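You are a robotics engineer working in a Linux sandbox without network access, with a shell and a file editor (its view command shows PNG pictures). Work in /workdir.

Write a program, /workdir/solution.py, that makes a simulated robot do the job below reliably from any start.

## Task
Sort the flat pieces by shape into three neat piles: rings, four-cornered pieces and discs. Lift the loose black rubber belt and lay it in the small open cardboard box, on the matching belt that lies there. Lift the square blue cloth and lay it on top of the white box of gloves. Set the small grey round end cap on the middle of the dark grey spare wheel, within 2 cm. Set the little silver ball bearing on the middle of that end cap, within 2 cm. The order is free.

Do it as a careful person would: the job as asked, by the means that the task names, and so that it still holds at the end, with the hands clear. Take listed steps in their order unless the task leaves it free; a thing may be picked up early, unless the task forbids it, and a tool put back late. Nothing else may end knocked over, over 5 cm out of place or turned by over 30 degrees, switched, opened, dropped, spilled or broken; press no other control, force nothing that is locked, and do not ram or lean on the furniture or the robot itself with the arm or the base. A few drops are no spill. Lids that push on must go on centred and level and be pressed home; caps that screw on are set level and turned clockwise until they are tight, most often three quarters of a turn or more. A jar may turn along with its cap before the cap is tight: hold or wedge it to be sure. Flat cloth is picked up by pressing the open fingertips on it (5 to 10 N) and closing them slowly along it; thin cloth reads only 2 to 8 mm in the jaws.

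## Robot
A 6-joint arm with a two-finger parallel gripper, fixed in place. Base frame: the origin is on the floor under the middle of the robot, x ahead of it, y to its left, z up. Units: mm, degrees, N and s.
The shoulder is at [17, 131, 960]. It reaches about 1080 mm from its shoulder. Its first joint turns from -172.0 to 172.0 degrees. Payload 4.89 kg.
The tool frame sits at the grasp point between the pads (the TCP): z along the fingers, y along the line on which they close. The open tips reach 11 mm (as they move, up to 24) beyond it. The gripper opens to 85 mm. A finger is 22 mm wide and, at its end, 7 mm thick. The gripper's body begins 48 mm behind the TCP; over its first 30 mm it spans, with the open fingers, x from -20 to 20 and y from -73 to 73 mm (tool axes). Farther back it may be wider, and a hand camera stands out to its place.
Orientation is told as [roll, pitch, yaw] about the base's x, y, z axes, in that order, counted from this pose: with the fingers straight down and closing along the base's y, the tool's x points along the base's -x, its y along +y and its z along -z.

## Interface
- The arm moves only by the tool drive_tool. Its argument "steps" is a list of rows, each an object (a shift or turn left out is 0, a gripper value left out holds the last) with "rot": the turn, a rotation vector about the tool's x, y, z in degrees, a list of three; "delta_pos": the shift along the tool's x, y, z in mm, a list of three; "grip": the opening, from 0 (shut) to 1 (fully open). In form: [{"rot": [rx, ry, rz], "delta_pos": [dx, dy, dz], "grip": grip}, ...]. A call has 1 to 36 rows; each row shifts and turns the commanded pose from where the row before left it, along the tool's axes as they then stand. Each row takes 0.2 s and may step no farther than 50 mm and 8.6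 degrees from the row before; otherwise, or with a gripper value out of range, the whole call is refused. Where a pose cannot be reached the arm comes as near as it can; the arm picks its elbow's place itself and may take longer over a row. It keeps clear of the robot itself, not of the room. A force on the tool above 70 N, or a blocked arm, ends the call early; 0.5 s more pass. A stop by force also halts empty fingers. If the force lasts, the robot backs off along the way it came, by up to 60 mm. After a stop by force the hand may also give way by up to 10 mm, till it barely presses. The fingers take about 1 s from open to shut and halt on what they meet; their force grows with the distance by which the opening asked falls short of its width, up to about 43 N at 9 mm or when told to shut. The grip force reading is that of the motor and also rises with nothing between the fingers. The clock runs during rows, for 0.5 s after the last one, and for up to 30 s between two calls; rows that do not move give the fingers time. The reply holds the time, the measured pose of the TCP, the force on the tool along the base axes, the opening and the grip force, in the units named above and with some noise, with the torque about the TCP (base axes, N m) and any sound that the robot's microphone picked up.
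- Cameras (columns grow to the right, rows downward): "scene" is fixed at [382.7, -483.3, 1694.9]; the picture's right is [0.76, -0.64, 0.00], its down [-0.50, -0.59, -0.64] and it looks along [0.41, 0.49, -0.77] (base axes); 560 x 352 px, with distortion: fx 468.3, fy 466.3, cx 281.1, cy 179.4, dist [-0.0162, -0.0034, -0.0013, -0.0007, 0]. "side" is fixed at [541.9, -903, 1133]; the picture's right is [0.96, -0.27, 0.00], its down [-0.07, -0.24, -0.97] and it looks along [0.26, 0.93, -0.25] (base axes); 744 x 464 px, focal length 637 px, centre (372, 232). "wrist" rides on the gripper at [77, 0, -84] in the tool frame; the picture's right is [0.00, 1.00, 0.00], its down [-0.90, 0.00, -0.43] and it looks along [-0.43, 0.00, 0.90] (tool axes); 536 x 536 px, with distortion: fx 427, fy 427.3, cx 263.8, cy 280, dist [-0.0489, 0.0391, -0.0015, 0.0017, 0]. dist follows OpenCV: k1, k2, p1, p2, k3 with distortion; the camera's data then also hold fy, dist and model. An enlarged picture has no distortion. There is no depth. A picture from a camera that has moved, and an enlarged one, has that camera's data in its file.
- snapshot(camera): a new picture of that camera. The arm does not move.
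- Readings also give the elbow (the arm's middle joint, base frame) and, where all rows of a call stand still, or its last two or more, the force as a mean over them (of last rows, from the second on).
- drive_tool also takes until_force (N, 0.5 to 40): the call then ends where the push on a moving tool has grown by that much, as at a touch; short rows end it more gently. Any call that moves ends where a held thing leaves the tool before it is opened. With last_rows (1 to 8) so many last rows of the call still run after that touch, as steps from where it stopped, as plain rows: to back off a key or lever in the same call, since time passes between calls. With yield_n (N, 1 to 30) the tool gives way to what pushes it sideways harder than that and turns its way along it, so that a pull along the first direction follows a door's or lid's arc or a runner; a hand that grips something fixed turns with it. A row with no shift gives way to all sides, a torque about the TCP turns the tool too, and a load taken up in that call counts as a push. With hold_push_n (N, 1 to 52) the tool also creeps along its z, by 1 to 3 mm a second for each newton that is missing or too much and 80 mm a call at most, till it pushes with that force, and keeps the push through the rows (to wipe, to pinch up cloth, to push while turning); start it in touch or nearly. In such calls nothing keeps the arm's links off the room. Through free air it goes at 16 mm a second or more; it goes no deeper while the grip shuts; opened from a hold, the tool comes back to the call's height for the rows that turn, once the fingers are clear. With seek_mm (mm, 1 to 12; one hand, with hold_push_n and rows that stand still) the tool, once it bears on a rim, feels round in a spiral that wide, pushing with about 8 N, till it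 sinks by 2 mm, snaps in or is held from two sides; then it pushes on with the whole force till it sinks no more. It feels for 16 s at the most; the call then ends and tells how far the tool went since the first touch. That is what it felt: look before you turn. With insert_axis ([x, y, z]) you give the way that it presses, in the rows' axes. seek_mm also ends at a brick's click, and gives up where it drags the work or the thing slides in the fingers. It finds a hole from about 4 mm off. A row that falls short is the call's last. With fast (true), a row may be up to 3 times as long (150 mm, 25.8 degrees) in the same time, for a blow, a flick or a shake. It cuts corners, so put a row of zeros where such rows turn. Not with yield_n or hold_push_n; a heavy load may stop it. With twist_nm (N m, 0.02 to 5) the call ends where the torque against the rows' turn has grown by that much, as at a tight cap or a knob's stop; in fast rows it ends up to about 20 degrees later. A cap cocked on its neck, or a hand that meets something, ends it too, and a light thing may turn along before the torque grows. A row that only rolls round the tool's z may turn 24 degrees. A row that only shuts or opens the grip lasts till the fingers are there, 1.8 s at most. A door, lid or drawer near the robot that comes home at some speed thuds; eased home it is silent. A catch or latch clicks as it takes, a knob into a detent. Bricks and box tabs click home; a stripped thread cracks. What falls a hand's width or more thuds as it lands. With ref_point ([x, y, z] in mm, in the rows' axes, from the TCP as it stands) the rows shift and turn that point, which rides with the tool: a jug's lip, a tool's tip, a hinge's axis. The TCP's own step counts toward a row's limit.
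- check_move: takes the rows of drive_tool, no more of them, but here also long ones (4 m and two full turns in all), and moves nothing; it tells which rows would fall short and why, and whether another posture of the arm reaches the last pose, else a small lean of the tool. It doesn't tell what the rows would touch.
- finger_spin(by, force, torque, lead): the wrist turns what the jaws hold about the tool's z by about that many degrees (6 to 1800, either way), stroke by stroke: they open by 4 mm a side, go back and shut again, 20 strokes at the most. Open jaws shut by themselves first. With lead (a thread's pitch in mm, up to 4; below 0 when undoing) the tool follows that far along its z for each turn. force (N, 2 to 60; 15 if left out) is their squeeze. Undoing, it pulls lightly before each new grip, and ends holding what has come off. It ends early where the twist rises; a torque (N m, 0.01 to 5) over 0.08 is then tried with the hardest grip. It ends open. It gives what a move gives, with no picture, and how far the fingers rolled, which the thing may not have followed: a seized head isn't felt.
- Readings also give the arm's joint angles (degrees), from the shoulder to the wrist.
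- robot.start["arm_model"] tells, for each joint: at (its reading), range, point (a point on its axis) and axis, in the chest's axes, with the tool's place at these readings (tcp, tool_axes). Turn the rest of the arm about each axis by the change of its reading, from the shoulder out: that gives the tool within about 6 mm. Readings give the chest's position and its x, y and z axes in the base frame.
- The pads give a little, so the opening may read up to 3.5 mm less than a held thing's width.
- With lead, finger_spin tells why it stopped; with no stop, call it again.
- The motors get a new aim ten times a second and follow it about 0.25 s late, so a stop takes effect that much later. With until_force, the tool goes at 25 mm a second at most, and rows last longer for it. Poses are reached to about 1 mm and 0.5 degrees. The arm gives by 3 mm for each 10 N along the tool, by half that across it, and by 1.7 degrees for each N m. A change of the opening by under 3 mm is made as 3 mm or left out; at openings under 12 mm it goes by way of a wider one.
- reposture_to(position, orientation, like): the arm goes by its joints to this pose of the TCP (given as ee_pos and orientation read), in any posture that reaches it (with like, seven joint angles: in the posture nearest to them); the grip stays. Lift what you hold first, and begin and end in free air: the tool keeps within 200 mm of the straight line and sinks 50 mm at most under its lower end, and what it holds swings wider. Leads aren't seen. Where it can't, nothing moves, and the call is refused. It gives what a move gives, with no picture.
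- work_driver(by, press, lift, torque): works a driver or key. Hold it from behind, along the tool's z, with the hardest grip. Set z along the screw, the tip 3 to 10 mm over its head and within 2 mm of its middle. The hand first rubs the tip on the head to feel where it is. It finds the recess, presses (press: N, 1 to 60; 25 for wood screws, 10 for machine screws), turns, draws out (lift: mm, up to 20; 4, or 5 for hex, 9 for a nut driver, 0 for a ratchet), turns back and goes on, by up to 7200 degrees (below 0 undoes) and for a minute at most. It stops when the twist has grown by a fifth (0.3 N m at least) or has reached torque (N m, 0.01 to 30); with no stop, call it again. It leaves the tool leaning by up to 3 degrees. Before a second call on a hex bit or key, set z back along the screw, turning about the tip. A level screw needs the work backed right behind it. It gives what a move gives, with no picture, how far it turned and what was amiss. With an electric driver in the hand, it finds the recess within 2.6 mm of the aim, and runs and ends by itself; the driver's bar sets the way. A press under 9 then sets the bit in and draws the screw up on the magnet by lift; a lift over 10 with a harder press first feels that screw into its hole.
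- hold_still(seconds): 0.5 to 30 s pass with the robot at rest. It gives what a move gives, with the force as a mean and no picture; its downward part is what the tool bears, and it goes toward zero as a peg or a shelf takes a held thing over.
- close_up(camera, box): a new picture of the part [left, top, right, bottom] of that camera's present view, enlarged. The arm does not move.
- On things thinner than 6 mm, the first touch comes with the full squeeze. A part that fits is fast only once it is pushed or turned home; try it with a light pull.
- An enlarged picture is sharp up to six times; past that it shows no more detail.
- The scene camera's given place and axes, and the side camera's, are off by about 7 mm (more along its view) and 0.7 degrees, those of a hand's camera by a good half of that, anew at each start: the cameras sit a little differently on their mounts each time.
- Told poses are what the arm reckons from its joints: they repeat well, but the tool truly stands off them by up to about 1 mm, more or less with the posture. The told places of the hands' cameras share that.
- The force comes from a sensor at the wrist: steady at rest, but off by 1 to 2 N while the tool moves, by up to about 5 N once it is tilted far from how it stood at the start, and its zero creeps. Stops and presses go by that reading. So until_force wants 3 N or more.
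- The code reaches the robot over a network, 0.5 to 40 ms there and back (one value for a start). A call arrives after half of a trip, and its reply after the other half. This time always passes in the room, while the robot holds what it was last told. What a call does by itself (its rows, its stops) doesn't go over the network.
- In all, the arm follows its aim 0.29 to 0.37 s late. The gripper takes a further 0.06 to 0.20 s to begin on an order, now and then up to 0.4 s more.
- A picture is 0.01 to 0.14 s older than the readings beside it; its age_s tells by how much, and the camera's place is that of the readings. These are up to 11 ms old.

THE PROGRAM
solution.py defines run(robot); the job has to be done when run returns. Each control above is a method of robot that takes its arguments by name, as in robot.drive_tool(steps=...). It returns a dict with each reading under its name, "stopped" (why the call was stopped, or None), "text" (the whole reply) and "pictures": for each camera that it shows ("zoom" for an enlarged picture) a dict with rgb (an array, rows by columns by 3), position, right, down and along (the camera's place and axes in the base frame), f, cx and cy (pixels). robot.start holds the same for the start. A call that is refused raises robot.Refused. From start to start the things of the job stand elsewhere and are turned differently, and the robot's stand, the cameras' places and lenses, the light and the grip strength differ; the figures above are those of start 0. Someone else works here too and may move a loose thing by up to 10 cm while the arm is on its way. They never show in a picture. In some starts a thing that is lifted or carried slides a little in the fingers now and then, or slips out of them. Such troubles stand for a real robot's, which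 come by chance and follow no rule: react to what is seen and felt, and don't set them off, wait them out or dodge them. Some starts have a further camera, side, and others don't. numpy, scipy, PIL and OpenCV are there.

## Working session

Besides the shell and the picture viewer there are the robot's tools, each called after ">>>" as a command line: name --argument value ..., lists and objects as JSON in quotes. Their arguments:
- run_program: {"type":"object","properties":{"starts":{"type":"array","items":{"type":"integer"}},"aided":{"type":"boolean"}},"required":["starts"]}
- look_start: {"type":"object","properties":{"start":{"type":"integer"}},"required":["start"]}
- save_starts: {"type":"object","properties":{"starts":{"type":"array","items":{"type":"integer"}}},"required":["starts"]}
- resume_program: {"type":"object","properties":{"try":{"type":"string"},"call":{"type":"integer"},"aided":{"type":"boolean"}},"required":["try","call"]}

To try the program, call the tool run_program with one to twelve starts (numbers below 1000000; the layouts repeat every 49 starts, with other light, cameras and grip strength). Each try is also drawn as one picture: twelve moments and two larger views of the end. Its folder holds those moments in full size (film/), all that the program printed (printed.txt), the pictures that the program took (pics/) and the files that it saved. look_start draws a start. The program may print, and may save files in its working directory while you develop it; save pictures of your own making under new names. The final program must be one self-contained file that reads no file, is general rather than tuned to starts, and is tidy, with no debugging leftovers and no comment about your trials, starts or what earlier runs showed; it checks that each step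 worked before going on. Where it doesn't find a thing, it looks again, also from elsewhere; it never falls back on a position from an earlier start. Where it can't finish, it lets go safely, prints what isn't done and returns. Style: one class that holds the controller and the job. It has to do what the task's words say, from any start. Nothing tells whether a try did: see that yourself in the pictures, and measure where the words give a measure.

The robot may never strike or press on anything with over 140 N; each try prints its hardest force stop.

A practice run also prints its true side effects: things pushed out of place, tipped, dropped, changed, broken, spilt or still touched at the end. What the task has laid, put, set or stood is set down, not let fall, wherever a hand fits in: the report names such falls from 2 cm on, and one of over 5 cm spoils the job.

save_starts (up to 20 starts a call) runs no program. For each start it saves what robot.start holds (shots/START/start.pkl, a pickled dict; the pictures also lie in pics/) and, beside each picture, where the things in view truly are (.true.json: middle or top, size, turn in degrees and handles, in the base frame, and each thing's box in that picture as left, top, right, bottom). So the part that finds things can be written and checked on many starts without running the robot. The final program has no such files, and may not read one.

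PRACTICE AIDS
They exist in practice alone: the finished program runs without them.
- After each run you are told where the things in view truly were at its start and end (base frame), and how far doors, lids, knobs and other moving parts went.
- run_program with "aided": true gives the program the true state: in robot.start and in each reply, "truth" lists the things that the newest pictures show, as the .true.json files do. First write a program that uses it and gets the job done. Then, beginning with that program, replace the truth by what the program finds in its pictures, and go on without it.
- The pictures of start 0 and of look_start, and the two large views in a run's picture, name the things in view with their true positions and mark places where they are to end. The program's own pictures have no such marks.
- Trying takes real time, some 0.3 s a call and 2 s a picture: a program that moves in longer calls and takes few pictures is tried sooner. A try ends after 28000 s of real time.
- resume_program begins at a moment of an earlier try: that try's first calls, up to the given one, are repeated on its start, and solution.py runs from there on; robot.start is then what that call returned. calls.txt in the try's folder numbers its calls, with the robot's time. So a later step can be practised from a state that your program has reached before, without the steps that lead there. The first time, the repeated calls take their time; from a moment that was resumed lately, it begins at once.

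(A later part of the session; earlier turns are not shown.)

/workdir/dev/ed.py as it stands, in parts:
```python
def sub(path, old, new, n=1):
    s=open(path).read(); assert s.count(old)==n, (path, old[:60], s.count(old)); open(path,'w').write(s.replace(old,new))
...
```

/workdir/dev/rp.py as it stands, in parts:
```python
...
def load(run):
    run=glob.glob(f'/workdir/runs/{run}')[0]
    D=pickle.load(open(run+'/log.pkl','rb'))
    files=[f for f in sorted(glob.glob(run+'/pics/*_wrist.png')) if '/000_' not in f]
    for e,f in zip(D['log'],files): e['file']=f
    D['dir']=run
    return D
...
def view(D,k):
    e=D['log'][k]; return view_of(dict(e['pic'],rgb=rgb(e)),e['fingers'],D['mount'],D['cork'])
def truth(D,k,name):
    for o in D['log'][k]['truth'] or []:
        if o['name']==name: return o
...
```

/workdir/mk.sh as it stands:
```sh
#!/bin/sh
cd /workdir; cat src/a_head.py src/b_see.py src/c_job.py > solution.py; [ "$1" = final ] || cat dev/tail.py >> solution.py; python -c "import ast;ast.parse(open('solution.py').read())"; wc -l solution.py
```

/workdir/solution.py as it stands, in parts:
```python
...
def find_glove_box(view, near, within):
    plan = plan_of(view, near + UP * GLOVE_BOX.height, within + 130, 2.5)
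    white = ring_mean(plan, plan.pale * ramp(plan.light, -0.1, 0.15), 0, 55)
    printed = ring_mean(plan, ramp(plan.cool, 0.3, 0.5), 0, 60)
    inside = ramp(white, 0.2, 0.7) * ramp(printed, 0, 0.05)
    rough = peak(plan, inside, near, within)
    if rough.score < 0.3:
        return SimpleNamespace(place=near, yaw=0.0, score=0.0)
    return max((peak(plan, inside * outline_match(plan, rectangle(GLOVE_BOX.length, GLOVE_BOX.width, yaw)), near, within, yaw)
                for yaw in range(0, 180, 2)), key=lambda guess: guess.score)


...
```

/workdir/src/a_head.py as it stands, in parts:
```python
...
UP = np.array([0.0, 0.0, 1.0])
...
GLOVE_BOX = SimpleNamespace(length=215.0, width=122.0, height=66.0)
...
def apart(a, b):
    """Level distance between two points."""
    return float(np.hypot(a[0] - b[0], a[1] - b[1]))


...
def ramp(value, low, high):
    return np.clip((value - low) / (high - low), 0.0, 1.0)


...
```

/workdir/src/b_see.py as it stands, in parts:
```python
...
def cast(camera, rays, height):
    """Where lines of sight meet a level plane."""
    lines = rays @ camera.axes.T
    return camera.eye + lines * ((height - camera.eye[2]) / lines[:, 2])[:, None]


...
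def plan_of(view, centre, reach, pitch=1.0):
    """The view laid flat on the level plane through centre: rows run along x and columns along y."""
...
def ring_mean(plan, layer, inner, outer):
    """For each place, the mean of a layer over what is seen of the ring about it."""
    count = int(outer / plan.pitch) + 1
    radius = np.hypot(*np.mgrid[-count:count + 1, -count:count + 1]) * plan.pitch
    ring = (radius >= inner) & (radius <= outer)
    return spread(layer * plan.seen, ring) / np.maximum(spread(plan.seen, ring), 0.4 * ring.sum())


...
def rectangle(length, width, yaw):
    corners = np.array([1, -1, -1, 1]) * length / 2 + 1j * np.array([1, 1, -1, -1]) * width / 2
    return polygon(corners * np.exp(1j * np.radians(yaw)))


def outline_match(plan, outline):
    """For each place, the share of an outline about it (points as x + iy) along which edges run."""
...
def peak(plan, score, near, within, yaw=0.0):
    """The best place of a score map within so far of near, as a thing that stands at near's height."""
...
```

```bash
cd /workdir; sed -n 1,340p src/c_job.py
```

```text
# ---------------------------------------------------------------- the controller and the job

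class BenchJob:
    """Finds the things with the hand camera and does the four steps, checking each.

    A step that goes wrong raises RuntimeError; the hand is then made safe and the step is begun anew.
    A step whose things are nowhere to be found raises LookupError and is put off.
    """

    def __init__(self, robot):
        self.robot = robot
        self.things = {}
        self.held = None
        self.opening = FULL_OPENING
        self.blocked = []
        self.handled = set()
        self.mount = self.bench = self.cork = self.view = None
        self.note(robot.start)
        self.measure_arm(robot.start)

    # ------------------------------------------------------------ the arm

    def measure_arm(self, start):
        model = start["arm_model"]
        base, shoulder, _, elbow, wrist, bend, flange = np.array(model["point"])
        side, roll = np.array(model["axis"][1]), np.array(model["axis"][6])
        centre = flange + roll * ((bend - flange) @ roll)
        self.hub = np.array(start["chest position"]) + base @ np.array(start["chest axes"])
        self.side_offset = (centre - base) @ side
        self.wrist_length = np.linalg.norm(centre - bend)
        self.tool_length = np.linalg.norm(centre - model["tcp"])
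        self.span = 0.984 * sum(np.linalg.norm(np.cross(link, side)) for link in (elbow - shoulder, wrist - elbow))

    def note(self, reply):
        """Take in a reply's readings."""
        self.width = reply["grip_width"]
        self.tcp = np.array(reply["ee_pos"], float)
        self.axes = Rotation.from_euler("xyz", reply["orientation"], degrees=True).as_matrix() @ HANGING
        fingers = self.axes[:, 2]
        swing = Rotation.align_vectors([fingers], [-UP])[0]
        rough = reply["joint angles"][0] - reply["joint angles"][-1]
        yaw = rough + wrap(angle_of(-swing.inv().apply(self.axes[:, 0])) - rough)
        lean = swing.as_rotvec(degrees=True)
        self.pose = pose_of(self.tcp + TIP * fingers, yaw, -lean @ way(yaw + 90), lean @ way(yaw))

    def heading(self, point):
        return angle_of(point[:2] - self.hub[:2])

    def hand_at(self, tip, yaw, ahead=0.0, left=0.0):
        """A hand pose whose yaw is counted the short way round from the arm's heading."""
        return pose_of(tip, self.heading(tip) + wrap(yaw - self.heading(tip)), ahead, left)

    def reaches(self, pose):
        tcp, axes = frame_of(pose)
        centre = tcp - self.tool_length * axes[:, 2] - self.hub
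        side = way(angle_of(centre) + 90 - np.degrees(np.arcsin(min(1, self.side_offset / np.hypot(*centre[:2])))))
        out = np.cross(axes[:, 2], side)
        wrist = centre - self.side_offset * side - self.wrist_length * out / np.linalg.norm(out)
        return np.linalg.norm(wrist) <= self.span

    def in_reach(self, pose):
        """The pose with as much outward lean added as the arm needs to get there."""
        outward = way(self.heading(pose) - 8 - pose[3])[:2]
        for lean in range(56):
            leaning = np.concatenate([pose[:4], pose[4:] + lean * outward])
            if self.reaches(leaning):
                return leaning
        raise RuntimeError("it is out of reach")

    def drive(self, rows, **options):
        """Send rows to the arm; tell whether a touch that was asked for ended them."""
        for first in range(0, len(rows), 36):
            reply = self.robot.drive_tool(steps=rows[first:first + 36], **options)
            self.note(reply)
            if self.held and self.width < self.held.least:
                name, self.held = self.held.name, None
                self.things[name].place, self.things[name].score = at_height(self.pose, self.bench), 0.0
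                raise RuntimeError(f"the {name} slipped out of the fingers")
            if reply["stopped"] and "until_force" in options:
                return True
            if reply["stopped"]:
                raise RuntimeError(f"the arm {reply['stopped']}")
        return False

    def move(self, *poses, step=45.0, **options):
        """Go straight from pose to pose, by at most step a row; tell whether a touch ended the move."""
        rows, last, tcp, axes = [], self.pose, self.tcp, self.axes
        for pose in map(self.in_reach, poses):
            turn = abs(pose[3] - last[3]) + abs(lean_of(pose) - lean_of(last))
            count = int(np.ceil(max((np.linalg.norm(pose[:3] - last[:3]) + 0.2 * turn) / step, turn / 8, 1)))
            for next_tcp, next_axes in map(frame_of, poses_between(last, pose, count + 1)[1:]):
                rows.append({"rot": Rotation.from_matrix(axes.T @ next_axes).as_rotvec(degrees=True).tolist(),
                             "delta_pos": (axes.T @ (next_tcp - tcp)).tolist(), "grip": self.opening / FULL_OPENING})
                tcp, axes = next_tcp, next_axes
            last = pose
        touched = self.drive(rows, **options)
        if not touched and np.abs(self.pose - last).max() > 10:
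            raise RuntimeError("the arm fell short of its goal")
        return touched

    def set_jaws(self, opening):
        self.opening = opening
        self.drive([{"grip": opening / FULL_OPENING}])

    def feel_down(self, pose, beyond):
        """Go gently down to a pose and so far beyond it; give the height over it of the first touch, or None."""
        for height, step in ((8.0, 5.0), (-beyond, 1.5)):
            if self.pose[2] > pose[2] + height and self.move(raised(pose, height), step=step, until_force=3.5):
                return self.pose[2] - pose[2]
        return None

    # ------------------------------------------------------------ keeping clear of things

    def solids(self, points, without=()):
        for name, thing in self.things.items():
            if name not in without and not (self.held and name == self.held.name):
                yield from solids_of(name, thing, points)

    def hand(self, pose, opening):
        tcp, axes = frame_of(pose)
        return tcp + hand_points(opening) @ axes.T

    def room(self, pose, opening, without=(), under=False):
        """The hand's least distance from the known things, if it comes from above or (under) from the side."""
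        points = self.hand(pose, opening)
        least = 100.0
        for gap, foot, top in self.solids(points, without):
            level = np.maximum(points[:, 2] - top, foot - points[:, 2] if under else -np.inf)
            least = min(least, np.maximum(gap, level).min())
        return least

    def above_things(self, pose):
        """The pose, raised until the hand and its load are clear of the known things."""
        if self.held:
            pose = raised(pose, max(self.safe_height([pose]) - pose[2], 0))
        while self.room(self.in_reach(pose), max(self.opening, self.width)) < 3:
            pose = raised(pose, 10)
        return pose

    def safe_height(self, poses):
        """The fingertips' height at which the hand and its load clear everything near these poses."""
        height = self.bench
        for pose in poses:
            points = self.hand(pose, max(self.opening, self.width))
            if self.held:
                tcp, axes = frame_of(pose)
                points = np.vstack([points, tcp + self.held.points @ axes.T])
            height = max(height, (self.bench + pose[2] - points[:, 2]).max())
            for gap, _, top in self.solids(points):
                height = np.max((top + pose[2] - points[:, 2])[gap < 30], initial=height)
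        return height + 15

    def travel(self, goal):
        """Go up, over and down to a pose, as low as the things on the way allow."""
        goal, step = self.in_reach(goal), 25.0 if self.held else 45.0
        if apart(goal, self.pose) < 8 and np.abs(goal - self.pose)[3:].max() < 8:
            self.move(goal, step=step)
            return
        height = self.safe_height(poses_between(self.pose, goal, 25))
        if not self.held and apart(goal, self.pose) > 60:
            height = max(height, self.bench + BELT_BOX.height + BELT_BOX.lid_rise + 20)
        self.move(*(raised(end, height - end[2]) for end in (self.pose, goal) if end[2] < height), goal, step=step)

    def effort(self, pose, room):
        """How awkward a pose is for a grasp or a release, with so much room around the hand."""
        twist = abs(pose[3] - self.heading(pose))
        return (0.2 * twist + 2 * max(twist - 110, 0) + 0.1 * abs(pose[3] - self.pose[3]) + 1.5 * abs(pose[4])
                + 2 * max(16 - room, 0) + 20 * max(5 - room, 0)
                + 1000 * (twist > 150 or not self.reaches(raised(pose, 45)))
                + 100 * sum(apart(pose, old) < 15 and abs(wrap(pose[3] - old[3], 180)) < 25 for old in self.blocked))

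    def easiest(self, poses, opening, without):
        """The least awkward of these poses, and its effort."""
        efforts = [self.effort(pose, self.room(pose, opening, without)) for pose in poses]
        return poses[int(np.argmin(efforts))], min(efforts)

    # ------------------------------------------------------------ looking

    def picture(self):
        """A picture of the hand camera, once the hand is at rest, and the corners of the fingers that show in it."""
        self.set_jaws(self.opening)
        return (self.robot.snapshot(camera="wrist")["pictures"]["wrist"],
                [self.tcp + block @ self.axes.T for block in finger_blocks(self.width)])

    def look(self):
        self.view = view_of(*self.picture(), self.mount, self.cork)
        return self.view

    def view_pose(self, point, height, turn=0.0, tilt=CAMERA_TILT):
        """A pose with the fingertips so high over a point, from which the camera looks at it.

        The line of sight is tilted by tilt from upright, in the direction that is turn left of the arm's heading.
        """
        twist = np.clip(wrap(turn), -80, 80)
        for extra in range(0, 60, 2):
            lean = tilt * way(turn - twist) - CAMERA_TILT * way(0) + extra * way(-twist)
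            pose = pose_of(point + UP * height, self.heading(point) + twist, *lean[:2])
            tcp, axes = frame_of(pose)
            eye, ray = tcp + axes @ CAMERA_PLACE, axes @ np.array([-np.tan(np.radians(CAMERA_TILT)), 0, 1])
            pose[:2] += (point - eye - ray * (point[2] - eye[2]) / ray[2])[:2]
            if self.reaches(pose):
                break
        return pose

    def look_at(self, point, height, turn=0.0, tilt=CAMERA_TILT):
        self.opening = 0.0 if self.held else FULL_OPENING
        self.travel(self.above_things(self.view_pose(point, height, turn, tilt)))
        return self.look()

    def sweep(self, radius=550.0, height=170.0, turn=0.0, lean=0.0):
        """Pictures from an arc over the bench, so far out from the shoulder and so high above it."""
        headings = sorted(np.linspace(-22, 50, 5), reverse=self.heading(self.pose) > 14)
        shots = []
        for heading in headings:
            goal = pose_of(self.hub + way(heading) * radius + UP * height, heading + turn, lean)
            self.move(raised(self.pose, 0 if shots else max(goal[2] - 100 - self.pose[2], 0)), goal)
            shots.append(self.picture())
        return shots

    def get_bearings(self):
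        """Find the bench's height and the camera's true place from the cork's specks, then the things."""
        shots = self.sweep()
        high = matched_specks([picture for picture, _ in shots])
        rough = max(np.arange(300.0, 1000.0, 4.0),
                    key=lambda height: sum(lined_up(high, limit, height).sum() for limit in (3, 6, 9)))
        if lined_up(high, 9, rough).sum() < 150:
            raise RuntimeError("the bench can't be found")
        for turn, tilt in ((-80, 32), (0, 2), (80, 32)):
            self.move(self.view_pose(at_height(self.hub + way(14) * 690, rough), 180, turn, tilt))
            shots.append(self.picture())
        close = [picture for picture, _ in shots[-3:]]
        low = matched_specks(close + close[:1])
        self.bench, self.mount = fit_bench_and_mount(high + low, rough)
        if abs(self.bench - rough) > 30 or lined_up(low, 1.5, self.bench, self.mount).sum() < 100:
            raise RuntimeError("the bench's height can't be made out")
        self.cork = cork_warmth(close)
        self.pick_out(FINDERS, shots)

    def pick_out(self, names, shots):
        """Note the best sighting of each of these things in some pictures; give the names of those found."""
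        views = [view_of(*shot, self.mount, self.cork) for shot in shots]
        found = []
        for name in names:
            best = max((self.sight(name, view, cast(view, UP[None], self.bench)[0], 450) for view in views),
                       key=lambda thing: thing.score)
            if best.score >= SURE[name]:
                self.things[name] = best
                found.append(name)
        return found

    def sight(self, name, view, near, within):
        """A view's best guess at a thing on the bench, or, for the small ones, on the wheel."""
        wheel, box = self.things.get("wheel"), self.things.get("belt box")
        if name == "belt" and box:
            view = hiding(view, [block_corners(box, BELT_BOX.side, BELT_BOX.side, BELT_BOX.height),
                                 lid_points(box, (0, 1)).reshape(-1, 3)])
        if name in ("cap", "bearing") and wheel and apart(wheel.place, near) < within + WHEEL.radius:
            on_wheel = FINDERS[name](view, wheel.place + UP * WHEEL.height, WHEEL.radius)
            if on_wheel.score >= SURE[name]:
                return on_wheel
        return FINDERS[name](view, at_height(near, self.bench), within)

    def spot(self, name, view, near, within):
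        """Note where a view shows a thing; tell whether it does."""
        thing = self.sight(name, view, near, within)
        if thing.score < SURE[name]:
            return False
        if name == "belt box" and "belt" in self.handled:
            thing.yaw = self.things[name].yaw + wrap(thing.yaw - self.things[name].yaw, 90)
        self.things[name] = thing
        return True

    def search(self, name):
        """Look for a thing from several sides around its last place, under the lid, and all over the bench."""
        looks = []
        if name in self.things:
            self.things[name].score = 0.0
            looks += [(at_height(self.things[name].place, self.bench), 240, turn) for turn in (0, 75, -75)]
        if name in ("cap", "bearing") and "belt box" in self.things and not self.held:
            box = self.things["belt box"]
            under = box.place + way(box.yaw) * (BELT_BOX.side + BELT_BOX.lid_reach) / 2
            looks += [(under, 125, box.yaw + side - self.heading(under), 48) for side in (180, 115, -115)]
        if any(self.spot(name, self.look_at(*look), look[0], 220) for look in looks):
            return
        if self.held:
            raise RuntimeError(f"the {name} isn't where it was")
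        self.opening = FULL_OPENING
        for arc in ({}, {"radius": 620, "height": 130, "turn": 70, "lean": 12},
                    {"radius": 620, "height": 130, "turn": -70, "lean": 12}, {"radius": 760, "height": 130, "lean": -10}):
            if self.pick_out([name], self.sweep(**arc)):
                return
        raise LookupError(f"the {name} can't be found")

    def known(self, name):
        """A thing as last seen; it is looked for first if it hasn't been seen yet, or has been lost since."""
        if name not in self.things or not self.things[name].score:
            self.search(name)
        return self.things[name]

    def home_in(self, name, pose_for, opening=FULL_OPENING):
        """Go to the pose that pose_for gives for a thing and look, until the thing is seen to be where it was.

        If it doesn't show from there, a look from elsewhere has to bear out its place.
        """
        borne_out = False
        for _ in range(7):
            before = self.known(name)
            self.opening = 0.0 if self.held else opening
            self.travel(self.above_things(pose_for(before)))
            shows = self.spot(name, self.look(), before.place, 130)
            if not (shows or borne_out):
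                self.search(name)
            steady = apart(self.things[name].place, before.place) < 6
            if steady and (shows or borne_out):
                return self.things[name]
            borne_out = steady
        raise RuntimeError(f"the {name} isn't seen at the same place twice")

    def inspect(self, name, height):
        """Make sure of a thing's place by a look from so high above it."""
        return self.home_in(name, lambda thing: self.view_pose(thing.place, height))

    # ------------------------------------------------------------ gripping and letting go

    def touch_down(self, grasp):
        """Feel for the surface under the open fingers; give the grasp at the height where shut ones just clear it."""
        self.travel(raised(grasp, min(self.pose[2] - grasp[2], 35)))
        height = self.feel_down(grasp, 8 + tip_shortfall(self.opening))
        if height is None:
            return grasp
        if height > 5:
            self.blocked.append(grasp)
            raise RuntimeError("the fingers didn't come down on the surface")
        return raised(grasp, height + tip_shortfall(self.opening) + 0.3)

    def shut_on(self, name, least, most, points):
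        """Shut the jaws and check by their width that they hold the thing, of which points tell the extent."""
        if self.opening:
            self.set_jaws(0.0)
        if not least < self.width < most:
```

```bash
cd /workdir; sed -n 341,670p src/c_job.py
```

```text
            self.blocked.append(self.pose)
            raise RuntimeError(f"the fingers missed the {name}")
        self.handled.add(name)
        self.held = SimpleNamespace(name=name, least=least / 2, origin=self.pose.copy(),
                                    points=(np.array(points) - self.tcp) @ self.axes)

    def release(self, opening):
        self.held = None
        self.set_jaws(opening)
        self.move(raised(self.pose, 45), step=15)

    def put_back(self):
        origin = self.held.origin
        self.travel(raised(origin, 60))
        self.feel_down(origin, 5)

    def let_go(self):
        """Put back what the fingers hold, and get the hand clear."""
        if self.held:
            self.fails(self.put_back)
        self.release(min(max(self.opening, self.width + 12), FULL_OPENING))

    # ------------------------------------------------------------ the cap and the bearing

    def small_grasps(self, name, thing, lean):
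        """The poses with this lean that take the cap by the flats of its boss, or the bearing by its rim."""
        yaws = thing.yaw + np.arange(0, 360, 90) if name == "cap" else np.arange(0, 360, 15)
        return [self.hand_at(thing.place + UP * PAD_HALF * np.sin(np.radians(abs(lean))), yaw, lean) for yaw in yaws]

    def draw_out(self, name):
        """Reach in under the lid with leaning fingers and slide a small thing out into the open."""
        thing = self.inspect(name, 130)
        options = []
        for yaw, lean in product(range(0, 360, 15), (-42, -32, 32, 42)):
            inward = way(yaw) * np.sign(lean)
            tilt = np.radians(abs(lean))
            grasp = self.hand_at(thing.place + PAD_HALF * (inward * np.cos(tilt) + UP * np.sin(tilt)) - inward * 2, yaw, lean)
            entry = np.concatenate([grasp[:3] - inward * 65, grasp[3:]])
            room = min(self.room(entry, OPENINGS[name], [name]),
                       *(self.room(pose, OPENINGS[name], [name], under=True) for pose in np.linspace(entry, grasp, 5)))
            options.append((self.effort(entry, room) + 1000 * (not self.reaches(grasp)), entry, grasp))
        _, entry, grasp = min(options, key=lambda option: option[0])
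        self.opening = OPENINGS[name]
        self.travel(raised(entry, 35))
        lift = self.touch_down(entry)[2] - entry[2] + (CAP.flange + 1 if name == "cap" else 0)
        self.move(raised(entry, lift + 1))
        if self.move(raised(grasp, lift), step=5, until_force=4):
            self.blocked.append(entry)
        else:
            self.set_jaws(0.0)
        self.move(raised(entry, lift), step=6)
        thing.place = thing.place + entry[:3] - grasp[:3]
        self.release(OPENINGS[name])

    def pick_small(self, name, target):
        """Pick up the cap or the bearing, with a lean at which it can also be set down at target."""
        def effort_with(lean):
            return (self.easiest(self.small_grasps(name, self.things[name], lean), OPENINGS[name], [name])[1]
                    + self.easiest(self.small_releases(target, lean), OPENINGS["bearing"], STACK)[1])

        def grasp_of(thing):
            return self.easiest(self.small_grasps(name, thing, min(LEANS, key=effort_with)), OPENINGS[name], [name])[0]

        if self.room(grasp_of(self.known(name)), OPENINGS[name], [name]) < 3 and "belt box" in self.things:
            if lid_of(self.things["belt box"], self.things[name].place)[0] < 30:
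                self.draw_out(name)
        thing = self.home_in(name, lambda seen: raised(grasp_of(seen), 40), OPENINGS[name])
        grasp = self.touch_down(grasp_of(thing))
        self.move(raised(grasp, CAP.flange + 1 if name == "cap" else 0))
        radius = ROUND_THINGS[name].radius
        self.shut_on(name, 9, 2 * radius + 3, ring_about(thing.place, radius))
        self.move(raised(self.pose, 20), step=10)

    def small_releases(self, target, lean):
        return [self.hand_at(target + UP * PAD_HALF * np.sin(np.radians(abs(lean))), self.heading(target) + turn, lean)
                for turn in range(-150, 151, 30)]

    def release_over(self, target):
        """The pose at which the foot of the held thing stands on target."""
        pose = self.easiest(self.small_releases(target, self.held.origin[4]), OPENINGS["bearing"], STACK)[0]
        tcp, axes = frame_of(self.in_reach(pose))
        pose[:3] += target - (tcp + axes @ self.held.points.mean(axis=0))
        return pose

    def check_seat(self):
        """Note how far the held bearing has slid between the pads."""
        foot = self.tcp + self.axes @ self.held.points.mean(axis=0)
        seen = find_bearing(self.view, foot, 12)
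        if seen.score >= SURE["bearing"]:
            self.held.points = self.held.points + (seen.place - foot) @ self.axes

    def stack(self, name, support):
        """Set a small thing on the middle of its support."""
        def top_of(thing):
            return thing.place + UP * ROUND_THINGS[support].height

        self.pick_small(name, top_of(self.known(support)))
        for _ in range(3):
            wheel = self.home_in("wheel", lambda seen: raised(self.release_over(
                seen.place + UP * (WHEEL.height + (CAP.height if support == "cap" else 0))), 25))
            if support == "cap":
                self.check_seat()
                self.see_cap_on_wheel(0.35)
            goal = self.release_over(top_of(self.things[support]))
            self.move(raised(goal, 14), step=10)
            height = self.feel_down(goal, 8)
            if height is not None and height < 11 and find_wheel(self.look(), wheel.place, 6).score > 0.35:
                self.things[name].place = top_of(self.things[support])
                self.release(self.width + 14)
                return
            self.move(raised(goal, 25), step=10)
        raise RuntimeError(f"the {name} doesn't come to rest on the {support}")

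    def see_cap_on_wheel(self, least_score):
        cap = find_cap(self.view, self.things["wheel"].place + UP * WHEEL.height, 14)
        if cap.score < least_score:
            raise RuntimeError("the cap isn't on the middle of the wheel")
        self.things["cap"] = cap

    def set_cap(self):
        self.stack("cap", "wheel")

    def set_bearing(self):
        if apart(self.known("cap").place, self.known("wheel").place) > 20:
            raise LookupError("there is no cap on the wheel")
        self.stack("bearing", "cap")

    def check_cap(self):
        self.inspect("wheel", 110)
        self.see_cap_on_wheel(0.4)

    def check_bearing(self):
        self.check_cap()
        bearing = find_bearing(self.view, self.things["cap"].place + UP * CAP.height, 7)
        if bearing.score < SURE["bearing"]:
            raise RuntimeError("the bearing isn't on the middle of the cap")
        self.things["bearing"] = bearing

    # ------------------------------------------------------------ the belt

    def belt_pinch(self, wall, opening, hand, lean):
        """The best pinch on a belt's wall (points of its foot, with their outward angles), and its effort.

        hand tells on which side of the hand the ring is.
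        """
        lift = UP * PAD_HALF * np.sin(np.radians(abs(lean)))
        return self.easiest([self.hand_at(foot + lift, angle + 90 * hand, lean) for foot, angle in wall], opening, ["belt"])

    def belt_grasp(self, belt, hand, lean):
        return self.belt_pinch(belt.wall, OPENINGS["belt"], hand, lean)

    def belt_release(self, box, hand, lean):
        """The best pinch in a corner of the box, where the fingers have room beside the belt."""
        seat = box.place + UP * (BELT_BOX.floor + BELT.height)
        corners = [(seat + way(angle) * BELT.radius, angle) for angle in box.yaw + np.arange(45, 360, 90)]
        return self.belt_pinch(corners, 11, hand, lean)

    def way_out(self, belt):
        """The shortest level shift that takes the belt out from under the lid."""
        wall = np.array([foot for foot, _ in belt.wall])
        low = wall[wall[:, 2] < self.bench + 8]
        shifts = (way(angle) * distance for distance in range(0, 130, 10) for angle in range(0, 360, 30))
        return next((shift for shift in shifts if np.all(lid_of(self.things["belt box"], low + shift)[0] > 4)), np.zeros(3))

    def pick_belt(self, box):
        """Pinch the belt's wall and lift it a little; give the hand and the lean with which it is held."""
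        def style_for(belt):
            return min(product((1, -1), LEANS),
                       key=lambda style: self.belt_grasp(belt, *style)[1] + self.belt_release(box, *style)[1])

        belt = None
        if "belt" in self.handled:
            near = at_height(self.things["belt"].place, self.bench)
            belt = trace_belt([self.look_at(near, 170, turn, 30) for turn in (110, 0, -110)], near, box)
        if not belt:
            belt = self.home_in("belt", lambda seen: raised(self.belt_grasp(seen, *style_for(seen))[0], 85), OPENINGS["belt"])
        self.things["belt"], self.opening, style = belt, OPENINGS["belt"], style_for(belt)
        self.move(raised(self.touch_down(self.belt_grasp(belt, *style)[0]), 0.7))
        self.shut_on("belt", 1.0, 3.2, ring_about(self.pose[:3] - UP * BELT.hang, BELT.hang / 2))
        self.move(np.concatenate([self.pose[:3] + self.way_out(belt) + UP * 15, self.pose[3:]]), step=10)
        return style

    def box_belt(self):
        style = self.pick_belt(self.inspect("belt box", 150))

        def on_the_way_in(box, ahead, height):
            pose = self.belt_release(box, *style)[0]
            pose[:3] += (box.place - at_height(pose, box.place[2])) / BELT.radius * ahead + UP * height
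            return pose

        box = self.home_in("belt box", lambda seen: on_the_way_in(seen, 22, 110))
        path = [on_the_way_in(box, ahead, height) for ahead, height in ((22, 80), (22, 40), (12, 18), (1.5, 1))]
        self.move(path[0], step=15)
        if self.move(*path[1:3], step=5, until_force=8) or (self.feel_down(path[3], 2) or 0) > 9:
            raise RuntimeError("the belt doesn't go down into the box")
        self.things["belt"].place = box.place + UP * (BELT_BOX.floor + BELT.height)
        self.release(11)

    def check_belt(self):
        box = self.inspect("belt box", 150)
        if "belt" not in self.handled or not self.things["belt"].score or apart(self.things["belt"].place, box.place) > 20:
            raise RuntimeError("the belt isn't in the box")
        if not rim_is_bare(self.view, box):
            raise RuntimeError("the belt lies across the box's rim")

    # ------------------------------------------------------------ the cloth

    def cloth_grasp(self, cloth):
        """The best pinch a little inside the middle of one of the cloth's edges, closing across that edge."""
        points = cloth_points(self.view, cloth, self.things["glove box"])
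        middle = points.mean(axis=0)
        poses = []
        for angle in cloth.yaw + np.arange(0, 360, 90):
            ahead, aside = (points - middle) @ way(angle), (points - middle) @ way(angle + 90)
            edge = np.max(ahead, where=np.abs(aside) < 10, initial=0)
            poses.append(self.hand_at(points[np.argmin(np.hypot(ahead - edge + 28, aside))], angle - 90))
        return self.easiest(poses, OPENINGS["cloth"], ["cloth"])[0]

    def drape_poses(self, box):
        """The way, outward from the robot, along which the hanging cloth is drawn across the glove box."""
        top = box.place + UP * GLOVE_BOX.height
        outward = self.heading(top) + 25
        angle = outward + wrap(box.yaw - outward, 90)
        return [self.hand_at(top + way(angle) * ahead + UP * height, angle - 90)
                for ahead, height in ((-190, 215), (-160, 150), (-70, 110), (20, 58), (90, 10))]

    def pick_cloth(self):
        """Pinch the cloth and lift it until it hangs over the place where it lay."""
        cloth = self.inspect("cloth", 280)
        grasp = self.cloth_grasp(cloth)
        self.opening = OPENINGS["cloth"]
        self.travel(raised(grasp, self.bench + GLOVE_BOX.height + 25 - grasp[2]))
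        self.blocked.append(grasp)
        if not self.move(raised(grasp, self.bench - 10 - grasp[2]), step=4, until_force=5):
            raise RuntimeError("the fingers didn't come down on the cloth")
        self.opening = 0.0
        shares = np.maximum(1 - np.arange(10) / 7, 0)
        self.drive([{"grip": share * OPENINGS["cloth"] / FULL_OPENING} for share in shares], hold_push_n=7)
        self.shut_on("cloth", 2.0, 25, ring_about(self.pose[:3] - UP * CLOTH.hang, 40))
        self.blocked.pop()
        hanging = pose_of(at_height(cloth.place, self.pose[2] + CLOTH.hang + 20), grasp[3])
        self.move(self.pose + (hanging - self.pose) * [0.2, 0.2, 0.4, 0, 0, 0], hanging, step=30)

    def look_past_cloth(self):
        """Find the glove box beside the hanging cloth, stepping aside while the cloth hides it."""
        place = self.things["glove box"].place
        heading = self.heading(place)
        for step, turn in ((0, 0), (100, 180), (90, 90), (90, -90), (70, 0)):
            tip = place - way(heading) * 220 + way(heading + turn) * step + UP * 330
            self.travel(self.above_things(self.hand_at(tip, heading - 90, 0, 12)))
            if self.spot("glove box", self.look(), place, 130):
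                return self.things["glove box"]
        self.things["glove box"].score = 0.0
        raise RuntimeError("the glove box isn't where it was")

    def lay_cloth(self):
        self.known("glove box")
        self.pick_cloth()
        box = self.look_past_cloth()
        path = self.drape_poses(box)
        self.move(*path[:2], step=25)
        self.move(*path[2:4], step=15)
        self.move(path[4], step=10, until_force=6)
        self.things["cloth"].place, self.things["cloth"].yaw = box.place + UP * GLOVE_BOX.height, box.yaw
        self.held = None
        self.set_jaws(34)
        self.move(np.concatenate([self.pose[:3] - self.axes[:, 2] * 90, self.pose[3:]]), step=25)

    def check_cloth(self):
        box = self.known("glove box")
        top = box.place + UP * (GLOVE_BOX.height + CLOTH.height)
        plan = plan_of(self.look_at(top, 230), top, 200, 2.0)
        if plan.blue[block_gap(plan.points, top, box.yaw, GLOVE_BOX.length, GLOVE_BOX.width) < 0].mean() < 0.4:
            raise RuntimeError("the cloth doesn't lie on the glove box")
        if apart(plan.points[plan.blue > 0.5].mean(axis=0), top) > 32 or white_beside(self.view, box) > 600:
            raise RuntimeError("the cloth doesn't lie on the middle of the glove box")

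    # ------------------------------------------------------------ the job

    def fails(self, action):
        """Run an action; give what went wrong, or None."""
        try:
            action()
        except (RuntimeError, LookupError, self.robot.Refused) as trouble:
            return trouble
        return None

    def see_to(self, do, check):
        """Do a step until its check holds, a few times at the most."""
        for _ in range(4):
            trouble = self.fails(do)
            if trouble:
                self.fails(self.let_go)
            else:
                trouble = self.fails(check)
            if not trouble or isinstance(trouble, LookupError):
                return

    def run(self):
        steps = {"belt into its box": (self.box_belt, self.check_belt),
                 "cap on the wheel": (self.set_cap, self.check_cap),
                 "bearing on the cap": (self.set_bearing, self.check_bearing),
                 "cloth on the glove box": (self.lay_cloth, self.check_cloth)}
        trouble = self.fails(self.get_bearings) and self.fails(self.get_bearings)
        if trouble:
            print(f"Nothing is done: {trouble}.")
            return
        undone = dict.fromkeys(steps, "not begun")
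        for _ in range(3):
            for name in undone:
                self.see_to(*steps[name])
            undone = {name: trouble for name, (_, check) in steps.items() if (trouble := self.fails(check))}
            if not undone:
                break
        for name, trouble in undone.items():
            print(f"Not done: {name} ({trouble}).")
        if not undone:
            print("All four steps are done and checked.")


def run(robot):
    BenchJob(robot).run()
```

```bash
cd /workdir; cat dev/t_all.py; cat dev/rp.py; cat dev/tail.py; cat dev/ed.py; ls runs | tail -30
```

```text
"""finder over all logged aided pictures: python t_all.py NAME RUNGLOB"""
exec(open('/workdir/dev/rp.py').read().split("if __name__")[0])
import time
N={'wheel':'spare wheel','cap':'roll end cap','bearing':'ball bearing','belt':'new belt','belt box':'belt box','glove box':'box of nitrile gloves'}
name=sys.argv[1]; within=float(sys.argv[3]) if len(sys.argv)>3 else 450
for d in sorted(glob.glob('/workdir/runs/'+sys.argv[2])):
    if d.endswith('026_start22'): continue
    D=load(d.split('/')[-1]); good=[]; bad=[]; t0=time.time()
    for k,e in enumerate(D['log'][:int(sys.argv[4]) if len(sys.argv)>4 else 20]):
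        v=view(D,k); t=truth(D,k,N[name])
        if within<450 and not t: continue
        near=cast(v,UP[None],D['bench'])[0] if within>=450 else at_height(np.array(t['centre'])+[7,-5,0],D['bench'])
        b=truth(D,k,'belt box') or next((truth(D,j,'belt box') for j in range(9) if truth(D,j,'belt box')),None)
        if name=='belt': b=SimpleNamespace(place=at_height(b['centre'],780),yaw=b['yaw']+90); v=hiding(v,[block_corners(b,125,125,32),lid_points(b,(0,1)).reshape(-1,3)])
        g=FINDERS[name](v,near,within)
        if t and apart(g.place,t['centre'])<20:
            if t['centre'][2]<800 or 'box' in name:
                y='' if name!='belt box' else '/%.0f'%wrap(g.yaw-t['yaw']-90)
                good.append('%d:%.2f(%.0f%s)'%(k,g.score,apart(g.place,t['centre']),y)) if g.score>.3 else 0
        elif not(t and t['centre'][2]>800 and apart(g.place,t['centre'])<60 and 'box' not in name): bad.append((round(g.score,2),k))
    print(d.split('/')[-1],' '.join(good),'| bad',sorted(bad)[-2:],'%.0fs'%(time.time()-t0),flush=True)
import pickle, glob, sys, cv2, numpy as np
exec(open('/workdir/src/a_head.py').read()); exec(open('/workdir/src/b_see.py').read())
np.set_printoptions(precision=1, suppress=True, linewidth=200)
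def load(run):
    run=glob.glob(f'/workdir/runs/{run}')[0]
    D=pickle.load(open(run+'/log.pkl','rb'))
    files=[f for f in sorted(glob.glob(run+'/pics/*_wrist.png')) if '/000_' not in f]
    for e,f in zip(D['log'],files): e['file']=f
    D['dir']=run
    return D
def rgb(e): return cv2.imread(e['file'])[...,::-1].copy()
def view(D,k):
    e=D['log'][k]; return view_of(dict(e['pic'],rgb=rgb(e)),e['fingers'],D['mount'],D['cork'])
def truth(D,k,name):
    for o in D['log'][k]['truth'] or []:
        if o['name']==name: return o
def sheet(items,out,cols=5,scale=0.6):
    ims=[]
    for D,k in items:
        im=cv2.resize(cv2.imread(D['log'][k]['file']),None,fx=scale,fy=scale,interpolation=cv2.INTER_AREA)
        cv2.putText(im,D['dir'].split('/')[-1]+f' #{k}',(3,14),0,.45,(0,255,255)); ims.append(im)
    while len(ims)%cols: ims.append(ims[0]*0)
    cv2.imwrite(out,np.vstack([np.hstack(ims[k:k+cols]) for k in range(0,len(ims),cols)]))
if __name__=='__main__':
    items=[]
    for a in sys.argv[1:]:
        r,ks=a.split(':'); D=load(r); items+=[(D,int(k)) for k in ks.split(',')]
    sheet(items,'/workdir/v/m1.png',min(5,len(items)))


# ---- development logging only
import pickle as _pickle, time as _time
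_LOG, _LINES = [], []
def _say(*a):
    _LINES.append(' '.join(str(x) for x in a))
def _wrap(name, fn):
    old = getattr(BenchJob, name)
    setattr(BenchJob, name, lambda self, *a, **k: fn(old, self, *a, **k))
def _note(old, self, reply):
    self._t = reply.get('time_s'); self._reply = reply
    return old(self, reply)
def _drive(old, self, rows, **o):
    try: return old(self, rows, **o)
    finally:
        r = self._reply
        _say(f'  {self._t:6.1f} drive {len(rows)} {o or ""} ->', self.pose.round(1).tolist(), 'w', self.width, 'F', r['wrist_force'], (r.get('stopped') or '')[:150], r.get('sound') or r.get('sounds') or '')
def _picture(old, self):
    self.set_jaws(self.opening); _LINES.pop()
    r = self.robot.snapshot(camera='wrist')
    p = r['pictures']['wrist']; f = [self.tcp + b @ self.axes.T for b in finger_blocks(self.width)]
    _LOG.append(dict(pic={k: v for k, v in p.items() if k != 'rgb'}, fingers=f, t=self._t, truth=r.get('truth'), held=self.held and self.held.name, pose=self.pose.copy()))
    _say(f'  {self._t:6.1f} picture #{len(_LOG)-1}')
    return p, f
def _sight(old, self, name, view, near, within):
    t = old(self, name, view, near, within)
    if within < 400: _say(f'         sight {name} {t.place.round(1).tolist()} yaw {t.yaw:.0f} score {t.score:.2f}')
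    return t
def _pick_out(old, self, names, shots):
    f = old(self, names, shots)
    _say('pick_out', {n: (self.things[n].place.round().tolist(), round(float(self.things[n].yaw)), round(self.things[n].score, 2)) for n in f}, 'missing', [n for n in names if n not in f])
    if len(f) < len(names): print('missing', [n for n in names if n not in f])
    return f
def _fails(old, self, action):
    _say('>>', action.__name__)
    t = old(self, action)
    if t: print(f'{self._t:.0f}s {action.__name__}: {repr(t)[:130]}'); _say('!!', action.__name__, repr(t))
    return t
def _search(old, self, name):
    print(f'{self._t:.0f}s search {name}'); _say('search', name)
    return old(self, name)
for _n, _f in dict(note=_note, drive=_drive, picture=_picture, sight=_sight, pick_out=_pick_out, fails=_fails, search=_search).items(): _wrap(_n, _f)
def run(robot):
    job = BenchJob(robot)
    try: job.run()
    finally:
        print(f'{job._t:.0f}s {len(_LOG)} pictures')
        open('trace.txt', 'w').write('\n'.join(_LINES) + '\n')
        _pickle.dump(dict(log=_LOG, mount=job.mount, bench=job.bench, cork=job.cork), open('log.pkl', 'wb'))
_fw=find_wheel
def find_wheel(view, near, within):
    t=_fw(view,near,within)
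    if within<10: print(f'under {t.score:.2f}')
    return t
def sub(path, old, new, n=1):
    s=open(path).read(); assert s.count(old)==n, (path, old[:60], s.count(old)); open(path,'w').write(s.replace(old,new))
def between(path, a, b, new):
    s=open(path).read(); i=s.index(a); j=s.index(b,i); open(path,'w').write(s[:i]+new+s[j:])
A='/workdir/src/a_head.py'; B='/workdir/src/b_see.py'; C='/workdir/src/c_job.py'
031_start49
031_start50
031_start53
031_start54
031_start56
031_start58
032_start59
032_start60
032_start61
032_start62
032_start63
032_start64
033_start61
033_start63
033_start65
033_start66
033_start67
033_start68
034_start67
034_start69
034_start70
034_start71
034_start72
034_start73
035_start72
035_start74
035_start75
035_start76
035_start77
035_start78
```

```bash
cd /workdir; python dev/rp.py 035_start76:0,1,2,3,4,5,6,7; python dev/t_all.py 'glove box' '035_*' 450 8
```

```text
035_start72 0:0.51(1) 1:0.71(1) | bad [(0.0, 6), (0.0, 7)] 6s
035_start74 3:0.46(6) 4:0.72(7) | bad [(0.0, 6), (0.0, 7)] 7s
035_start75 3:0.61(1) 4:0.55(2) | bad [(0.05, 2), (0.16, 5)] 12s
035_start76 0:0.32(10) | bad [(0.21, 5), (0.4, 1)] 9s
035_start77 3:0.85(2) 4:0.49(3) | bad [(0.06, 2), (0.22, 5)] 13s
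035_start78 3:0.89(2) 5:0.41(4) | bad [(0.12, 2), (0.33, 4)] 12s
```

View /workdir/v/m1.png

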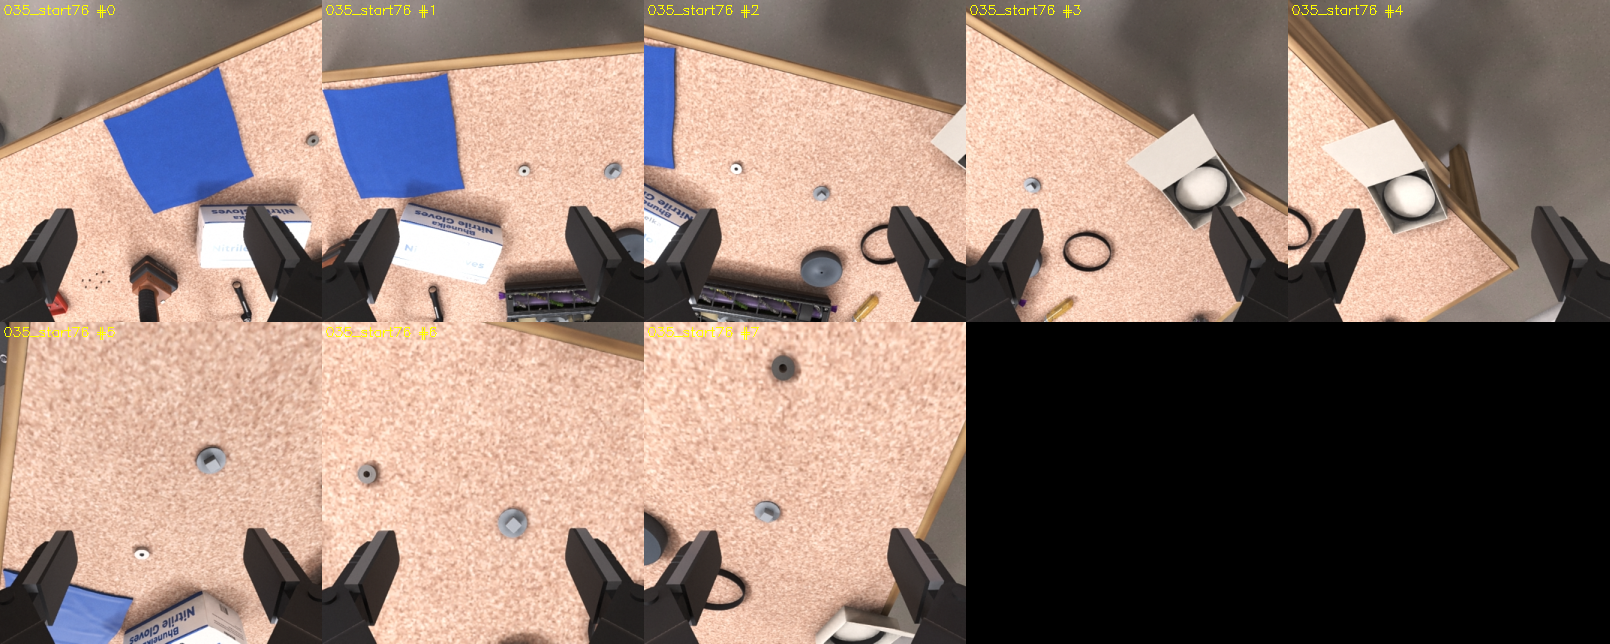

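```bash
cd /workdir; cat > dev/t_glove.py <<'EOF'
exec(open('/workdir/dev/rp.py').read().split("if __name__")[0])
import multiprocessing as mp
cv2.setNumThreads(1)
def variants(view, near, within):
    plan = plan_of(view, near + UP * GLOVE_BOX.height, within + 130, 2.5)
    white = ramp(ring_mean(plan, plan.pale * ramp(plan.light, -0.1, 0.15), 0, 55),0.2,0.7)
    if peak(plan, white, near, within).score<0.3: return None
    printed = ramp(ring_mean(plan, ramp(plan.cool, 0.3, 0.5), 0, 60),0,0.05)
    wide = ramp(ring_mean(plan, ramp(plan.cool, 0.3, 0.5), 0, 110),0,0.03)
    ms=[(yaw,outline_match(plan, rectangle(GLOVE_BOX.length, GLOVE_BOX.width, yaw))) for yaw in range(0,180,2)]
    out={}
    for n,ins in dict(old=white*printed,none=white,wide=white*wide,floor=white*(0.8+0.2*printed),fw=white*(0.6+0.4*wide)).items():
        out[n]=max((peak(plan,ins*m,near,within,yaw) for yaw,m in ms),key=lambda g:g.score)
    return out
def one(d):
    D=load(d.split('/')[-1])
    t=next((truth(D,j,'box of nitrile gloves') for j in range(8) if truth(D,j,'box of nitrile gloves')),None)
    if not t: return d,None
    res={}
    for k in range(8):
        v=view(D,k); o=variants(v,cast(v,UP[None],D['bench'])[0],450)
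        if not o: continue
        for n,g in o.items():
            r=res.setdefault(n,[0,0]); i=0 if apart(g.place,t['centre'])<20 else 1
            r[i]=max(r[i],g.score)
    return d,res
if __name__=='__main__':
    ds=sorted(sum((glob.glob('/workdir/runs/'+a) for a in sys.argv[1:]),[]))
    seen=set(); keep=[]
    for d in ds[::-1]:
        s=d.split('start')[-1]
        if s not in seen and glob.glob(d+'/log.pkl') and not d.endswith('026_start22'): seen.add(s); keep.append(d)
    with mp.Pool(2) as p:
        for d,res in p.imap(one,keep[::-1]):
            if res: print(d.split('/')[-1].ljust(14),'  '.join('%s %.2f/%.2f'%(n,*r) for n,r in res.items()),flush=True)
EOF
timeout 570 python dev/t_glove.py '02[6-9]_*' '03*'
```

```text
026_start21    old 0.63/0.08  none 0.63/0.39  wide 0.63/0.08  floor 0.63/0.32  fw 0.63/0.24
026_start23    old 0.81/0.03  none 0.81/0.50  wide 0.81/0.03  floor 0.81/0.40  fw 0.81/0.30
026_start24    old 0.87/0.50  none 0.87/0.50  wide 0.87/0.50  floor 0.87/0.50  fw 0.87/0.50
026_start25    old 0.80/0.05  none 0.80/0.46  wide 0.80/0.04  floor 0.80/0.37  fw 0.80/0.27
026_start26    old 0.70/0.35  none 0.70/0.54  wide 0.70/0.35  floor 0.70/0.43  fw 0.70/0.35
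026_start27    old 0.77/0.34  none 0.77/0.49  wide 0.77/0.34  floor 0.77/0.39  fw 0.77/0.34
026_start31    old 0.79/0.00  none 0.79/0.32  wide 0.79/0.00  floor 0.79/0.26  fw 0.79/0.19
026_start32    old 0.82/0.40  none 0.82/0.40  wide 0.82/0.40  floor 0.82/0.40  fw 0.82/0.40
026_start400007 old 0.84/0.49  none 0.84/0.49  wide 0.84/0.49  floor 0.84/0.49  fw 0.84/0.49
026_start83    old 0.63/0.02  none 0.63/0.42  wide 0.63/0.04  floor 0.63/0.34  fw 0.63/0.25
027_start22    old 0.87/0.38  none 0.87/0.58  wide 0.87/0.38  floor 0.87/0.46  fw 0.87/0.38
027_start28    old 0.79/0.48  none 0.79/0.48  wide 0.79/0.48  floor 0.79/0.48  fw 0.79/0.48
027_start29    old 0.81/0.35  none 0.81/0.45  wide 0.81/0.35  floor 0.81/0.36  fw 0.81/0.35
027_start30    old 0.80/0.31  none 0.80/0.62  wide 0.80/0.31  floor 0.80/0.50  fw 0.80/0.37
027_start33    old 0.79/0.00  none 0.79/0.21  wide 0.79/0.00  floor 0.79/0.17  fw 0.79/0.13
027_start35    old 0.84/0.27  none 0.84/0.35  wide 0.84/0.27  floor 0.84/0.28  fw 0.84/0.27
027_start36    old 0.84/0.30  none 0.84/0.43  wide 0.84/0.30  floor 0.84/0.35  fw 0.84/0.30
027_start37    old 0.87/0.55  none 0.87/0.55  wide 0.87/0.55  floor 0.87/0.55  fw 0.87/0.55
027_start38    old 0.67/0.20  none 0.67/0.46  wide 0.67/0.27  floor 0.67/0.37  fw 0.67/0.36
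027_start39    old 0.84/0.00  none 0.84/0.30  wide 0.84/0.00  floor 0.84/0.24  fw 0.84/0.18
028_start85    old 0.90/0.35  none 0.90/0.46  wide 0.90/0.35  floor 0.90/0.37  fw 0.90/0.35
029_start51    old 0.65/0.36  none 0.65/0.55  wide 0.65/0.36  floor 0.65/0.44  fw 0.65/0.36
029_start52    old 0.52/0.32  none 0.53/0.46  wide 0.53/0.07  floor 0.52/0.37  fw 0.53/0.28
031_start49    old 0.69/0.01  none 0.69/0.35  wide 0.69/0.06  floor 0.69/0.28  fw 0.69/0.21
```

```bash
cd /workdir; timeout 570 python dev/t_glove.py '035_*' '034_*' '033_start6[5-8]' '032_start6[0-4]'
```

```text
032_start60    old 0.60/0.08  none 0.60/0.44  wide 0.60/0.08  floor 0.60/0.35  fw 0.60/0.26
032_start61    old 0.85/0.39  none 0.85/0.39  wide 0.85/0.39  floor 0.85/0.39  fw 0.85/0.39
032_start62    old 0.89/0.26  none 0.89/0.48  wide 0.89/0.26  floor 0.89/0.39  fw 0.89/0.29
032_start63    old 0.84/0.24  none 0.84/0.39  wide 0.84/0.24  floor 0.84/0.31  fw 0.84/0.24
032_start64    old 0.78/0.32  none 0.78/0.43  wide 0.78/0.43  floor 0.78/0.38  fw 0.78/0.43
033_start65    old 0.50/0.46  none 0.57/0.46  wide 0.57/0.05  floor 0.53/0.37  fw 0.57/0.28
033_start66    old 0.50/0.29  none 0.78/0.42  wide 0.78/0.29  floor 0.71/0.34  fw 0.78/0.29
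033_start68    old 0.68/0.07  none 0.68/0.46  wide 0.68/0.07  floor 0.68/0.37  fw 0.68/0.28
034_start67    old 0.79/0.00  none 0.79/0.30  wide 0.79/0.00  floor 0.79/0.24  fw 0.79/0.18
034_start69    old 0.17/0.50  none 0.75/0.47  wide 0.75/0.47  floor 0.65/0.47  fw 0.75/0.47
034_start70    old 0.50/0.17  none 0.60/0.38  wide 0.60/0.17  floor 0.56/0.30  fw 0.60/0.23
034_start71    old 0.52/0.49  none 0.79/0.50  wide 0.79/0.34  floor 0.65/0.40  fw 0.79/0.34
034_start73    old 0.86/0.18  none 0.86/0.35  wide 0.86/0.18  floor 0.86/0.28  fw 0.86/0.21
035_start72    old 0.71/0.04  none 0.71/0.52  wide 0.71/0.04  floor 0.71/0.41  fw 0.71/0.31
035_start74    old 0.72/0.03  none 0.72/0.43  wide 0.72/0.04  floor 0.72/0.34  fw 0.72/0.26
035_start75    old 0.61/0.16  none 0.61/0.55  wide 0.61/0.16  floor 0.61/0.44  fw 0.61/0.33
035_start76    old 0.32/0.40  none 0.66/0.44  wide 0.66/0.21  floor 0.56/0.35  fw 0.66/0.26
035_start77    old 0.85/0.22  none 0.85/0.47  wide 0.85/0.22  floor 0.85/0.38  fw 0.85/0.29
035_start78    old 0.89/0.33  none 0.89/0.47  wide 0.89/0.33  floor 0.89/0.37  fw 0.89/0.33
```

```bash
cd /workdir; python - <<'EOF'
exec(open('/workdir/dev/ed.py').read())
sub(B,'''    printed = ring_mean(plan, ramp(plan.cool, 0.3, 0.5), 0, 60)
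    inside = ramp(white, 0.2, 0.7) * ramp(printed, 0, 0.05)
    rough = peak(plan, inside, near, within)
    if rough.score < 0.3:
''','''    printed = ring_mean(plan, ramp(plan.cool, 0.3, 0.5), 0, GLOVE_BOX.length / 2)
    inside = ramp(white, 0.2, 0.7) * ramp(printed, 0, 0.03)
    if peak(plan, inside, near, within).score < 0.3:
''')
sub(C,'''        if name == "belt" and box:
''','''        if name in ("belt", "glove box") and box:
''')
EOF
./mk.sh; python -m pyflakes solution.py 2>&1 | head; awk 'length>130' src/*.py | wc -l; awk '{print length}' src/*.py | sort -n | tail -3; cat dev/ends.py | head -30
```

```text
1215 solution.py
python3.13: No module named pyflakes
0
126
126
127
import sys,glob,cv2,numpy as np
ims=[cv2.resize(cv2.imread(f),None,fx=.75,fy=.75,interpolation=cv2.INTER_AREA) for a in sys.argv[1:] for f in sorted(glob.glob(f'/workdir/runs/{a}_start*/end.png'))]
n=min(4,len(ims))
while len(ims)%n: ims.append(ims[0]*0)
cv2.imwrite('/workdir/v/m1.png',np.vstack([np.hstack(ims[k:k+n]) for k in range(0,len(ims),n)]))
```

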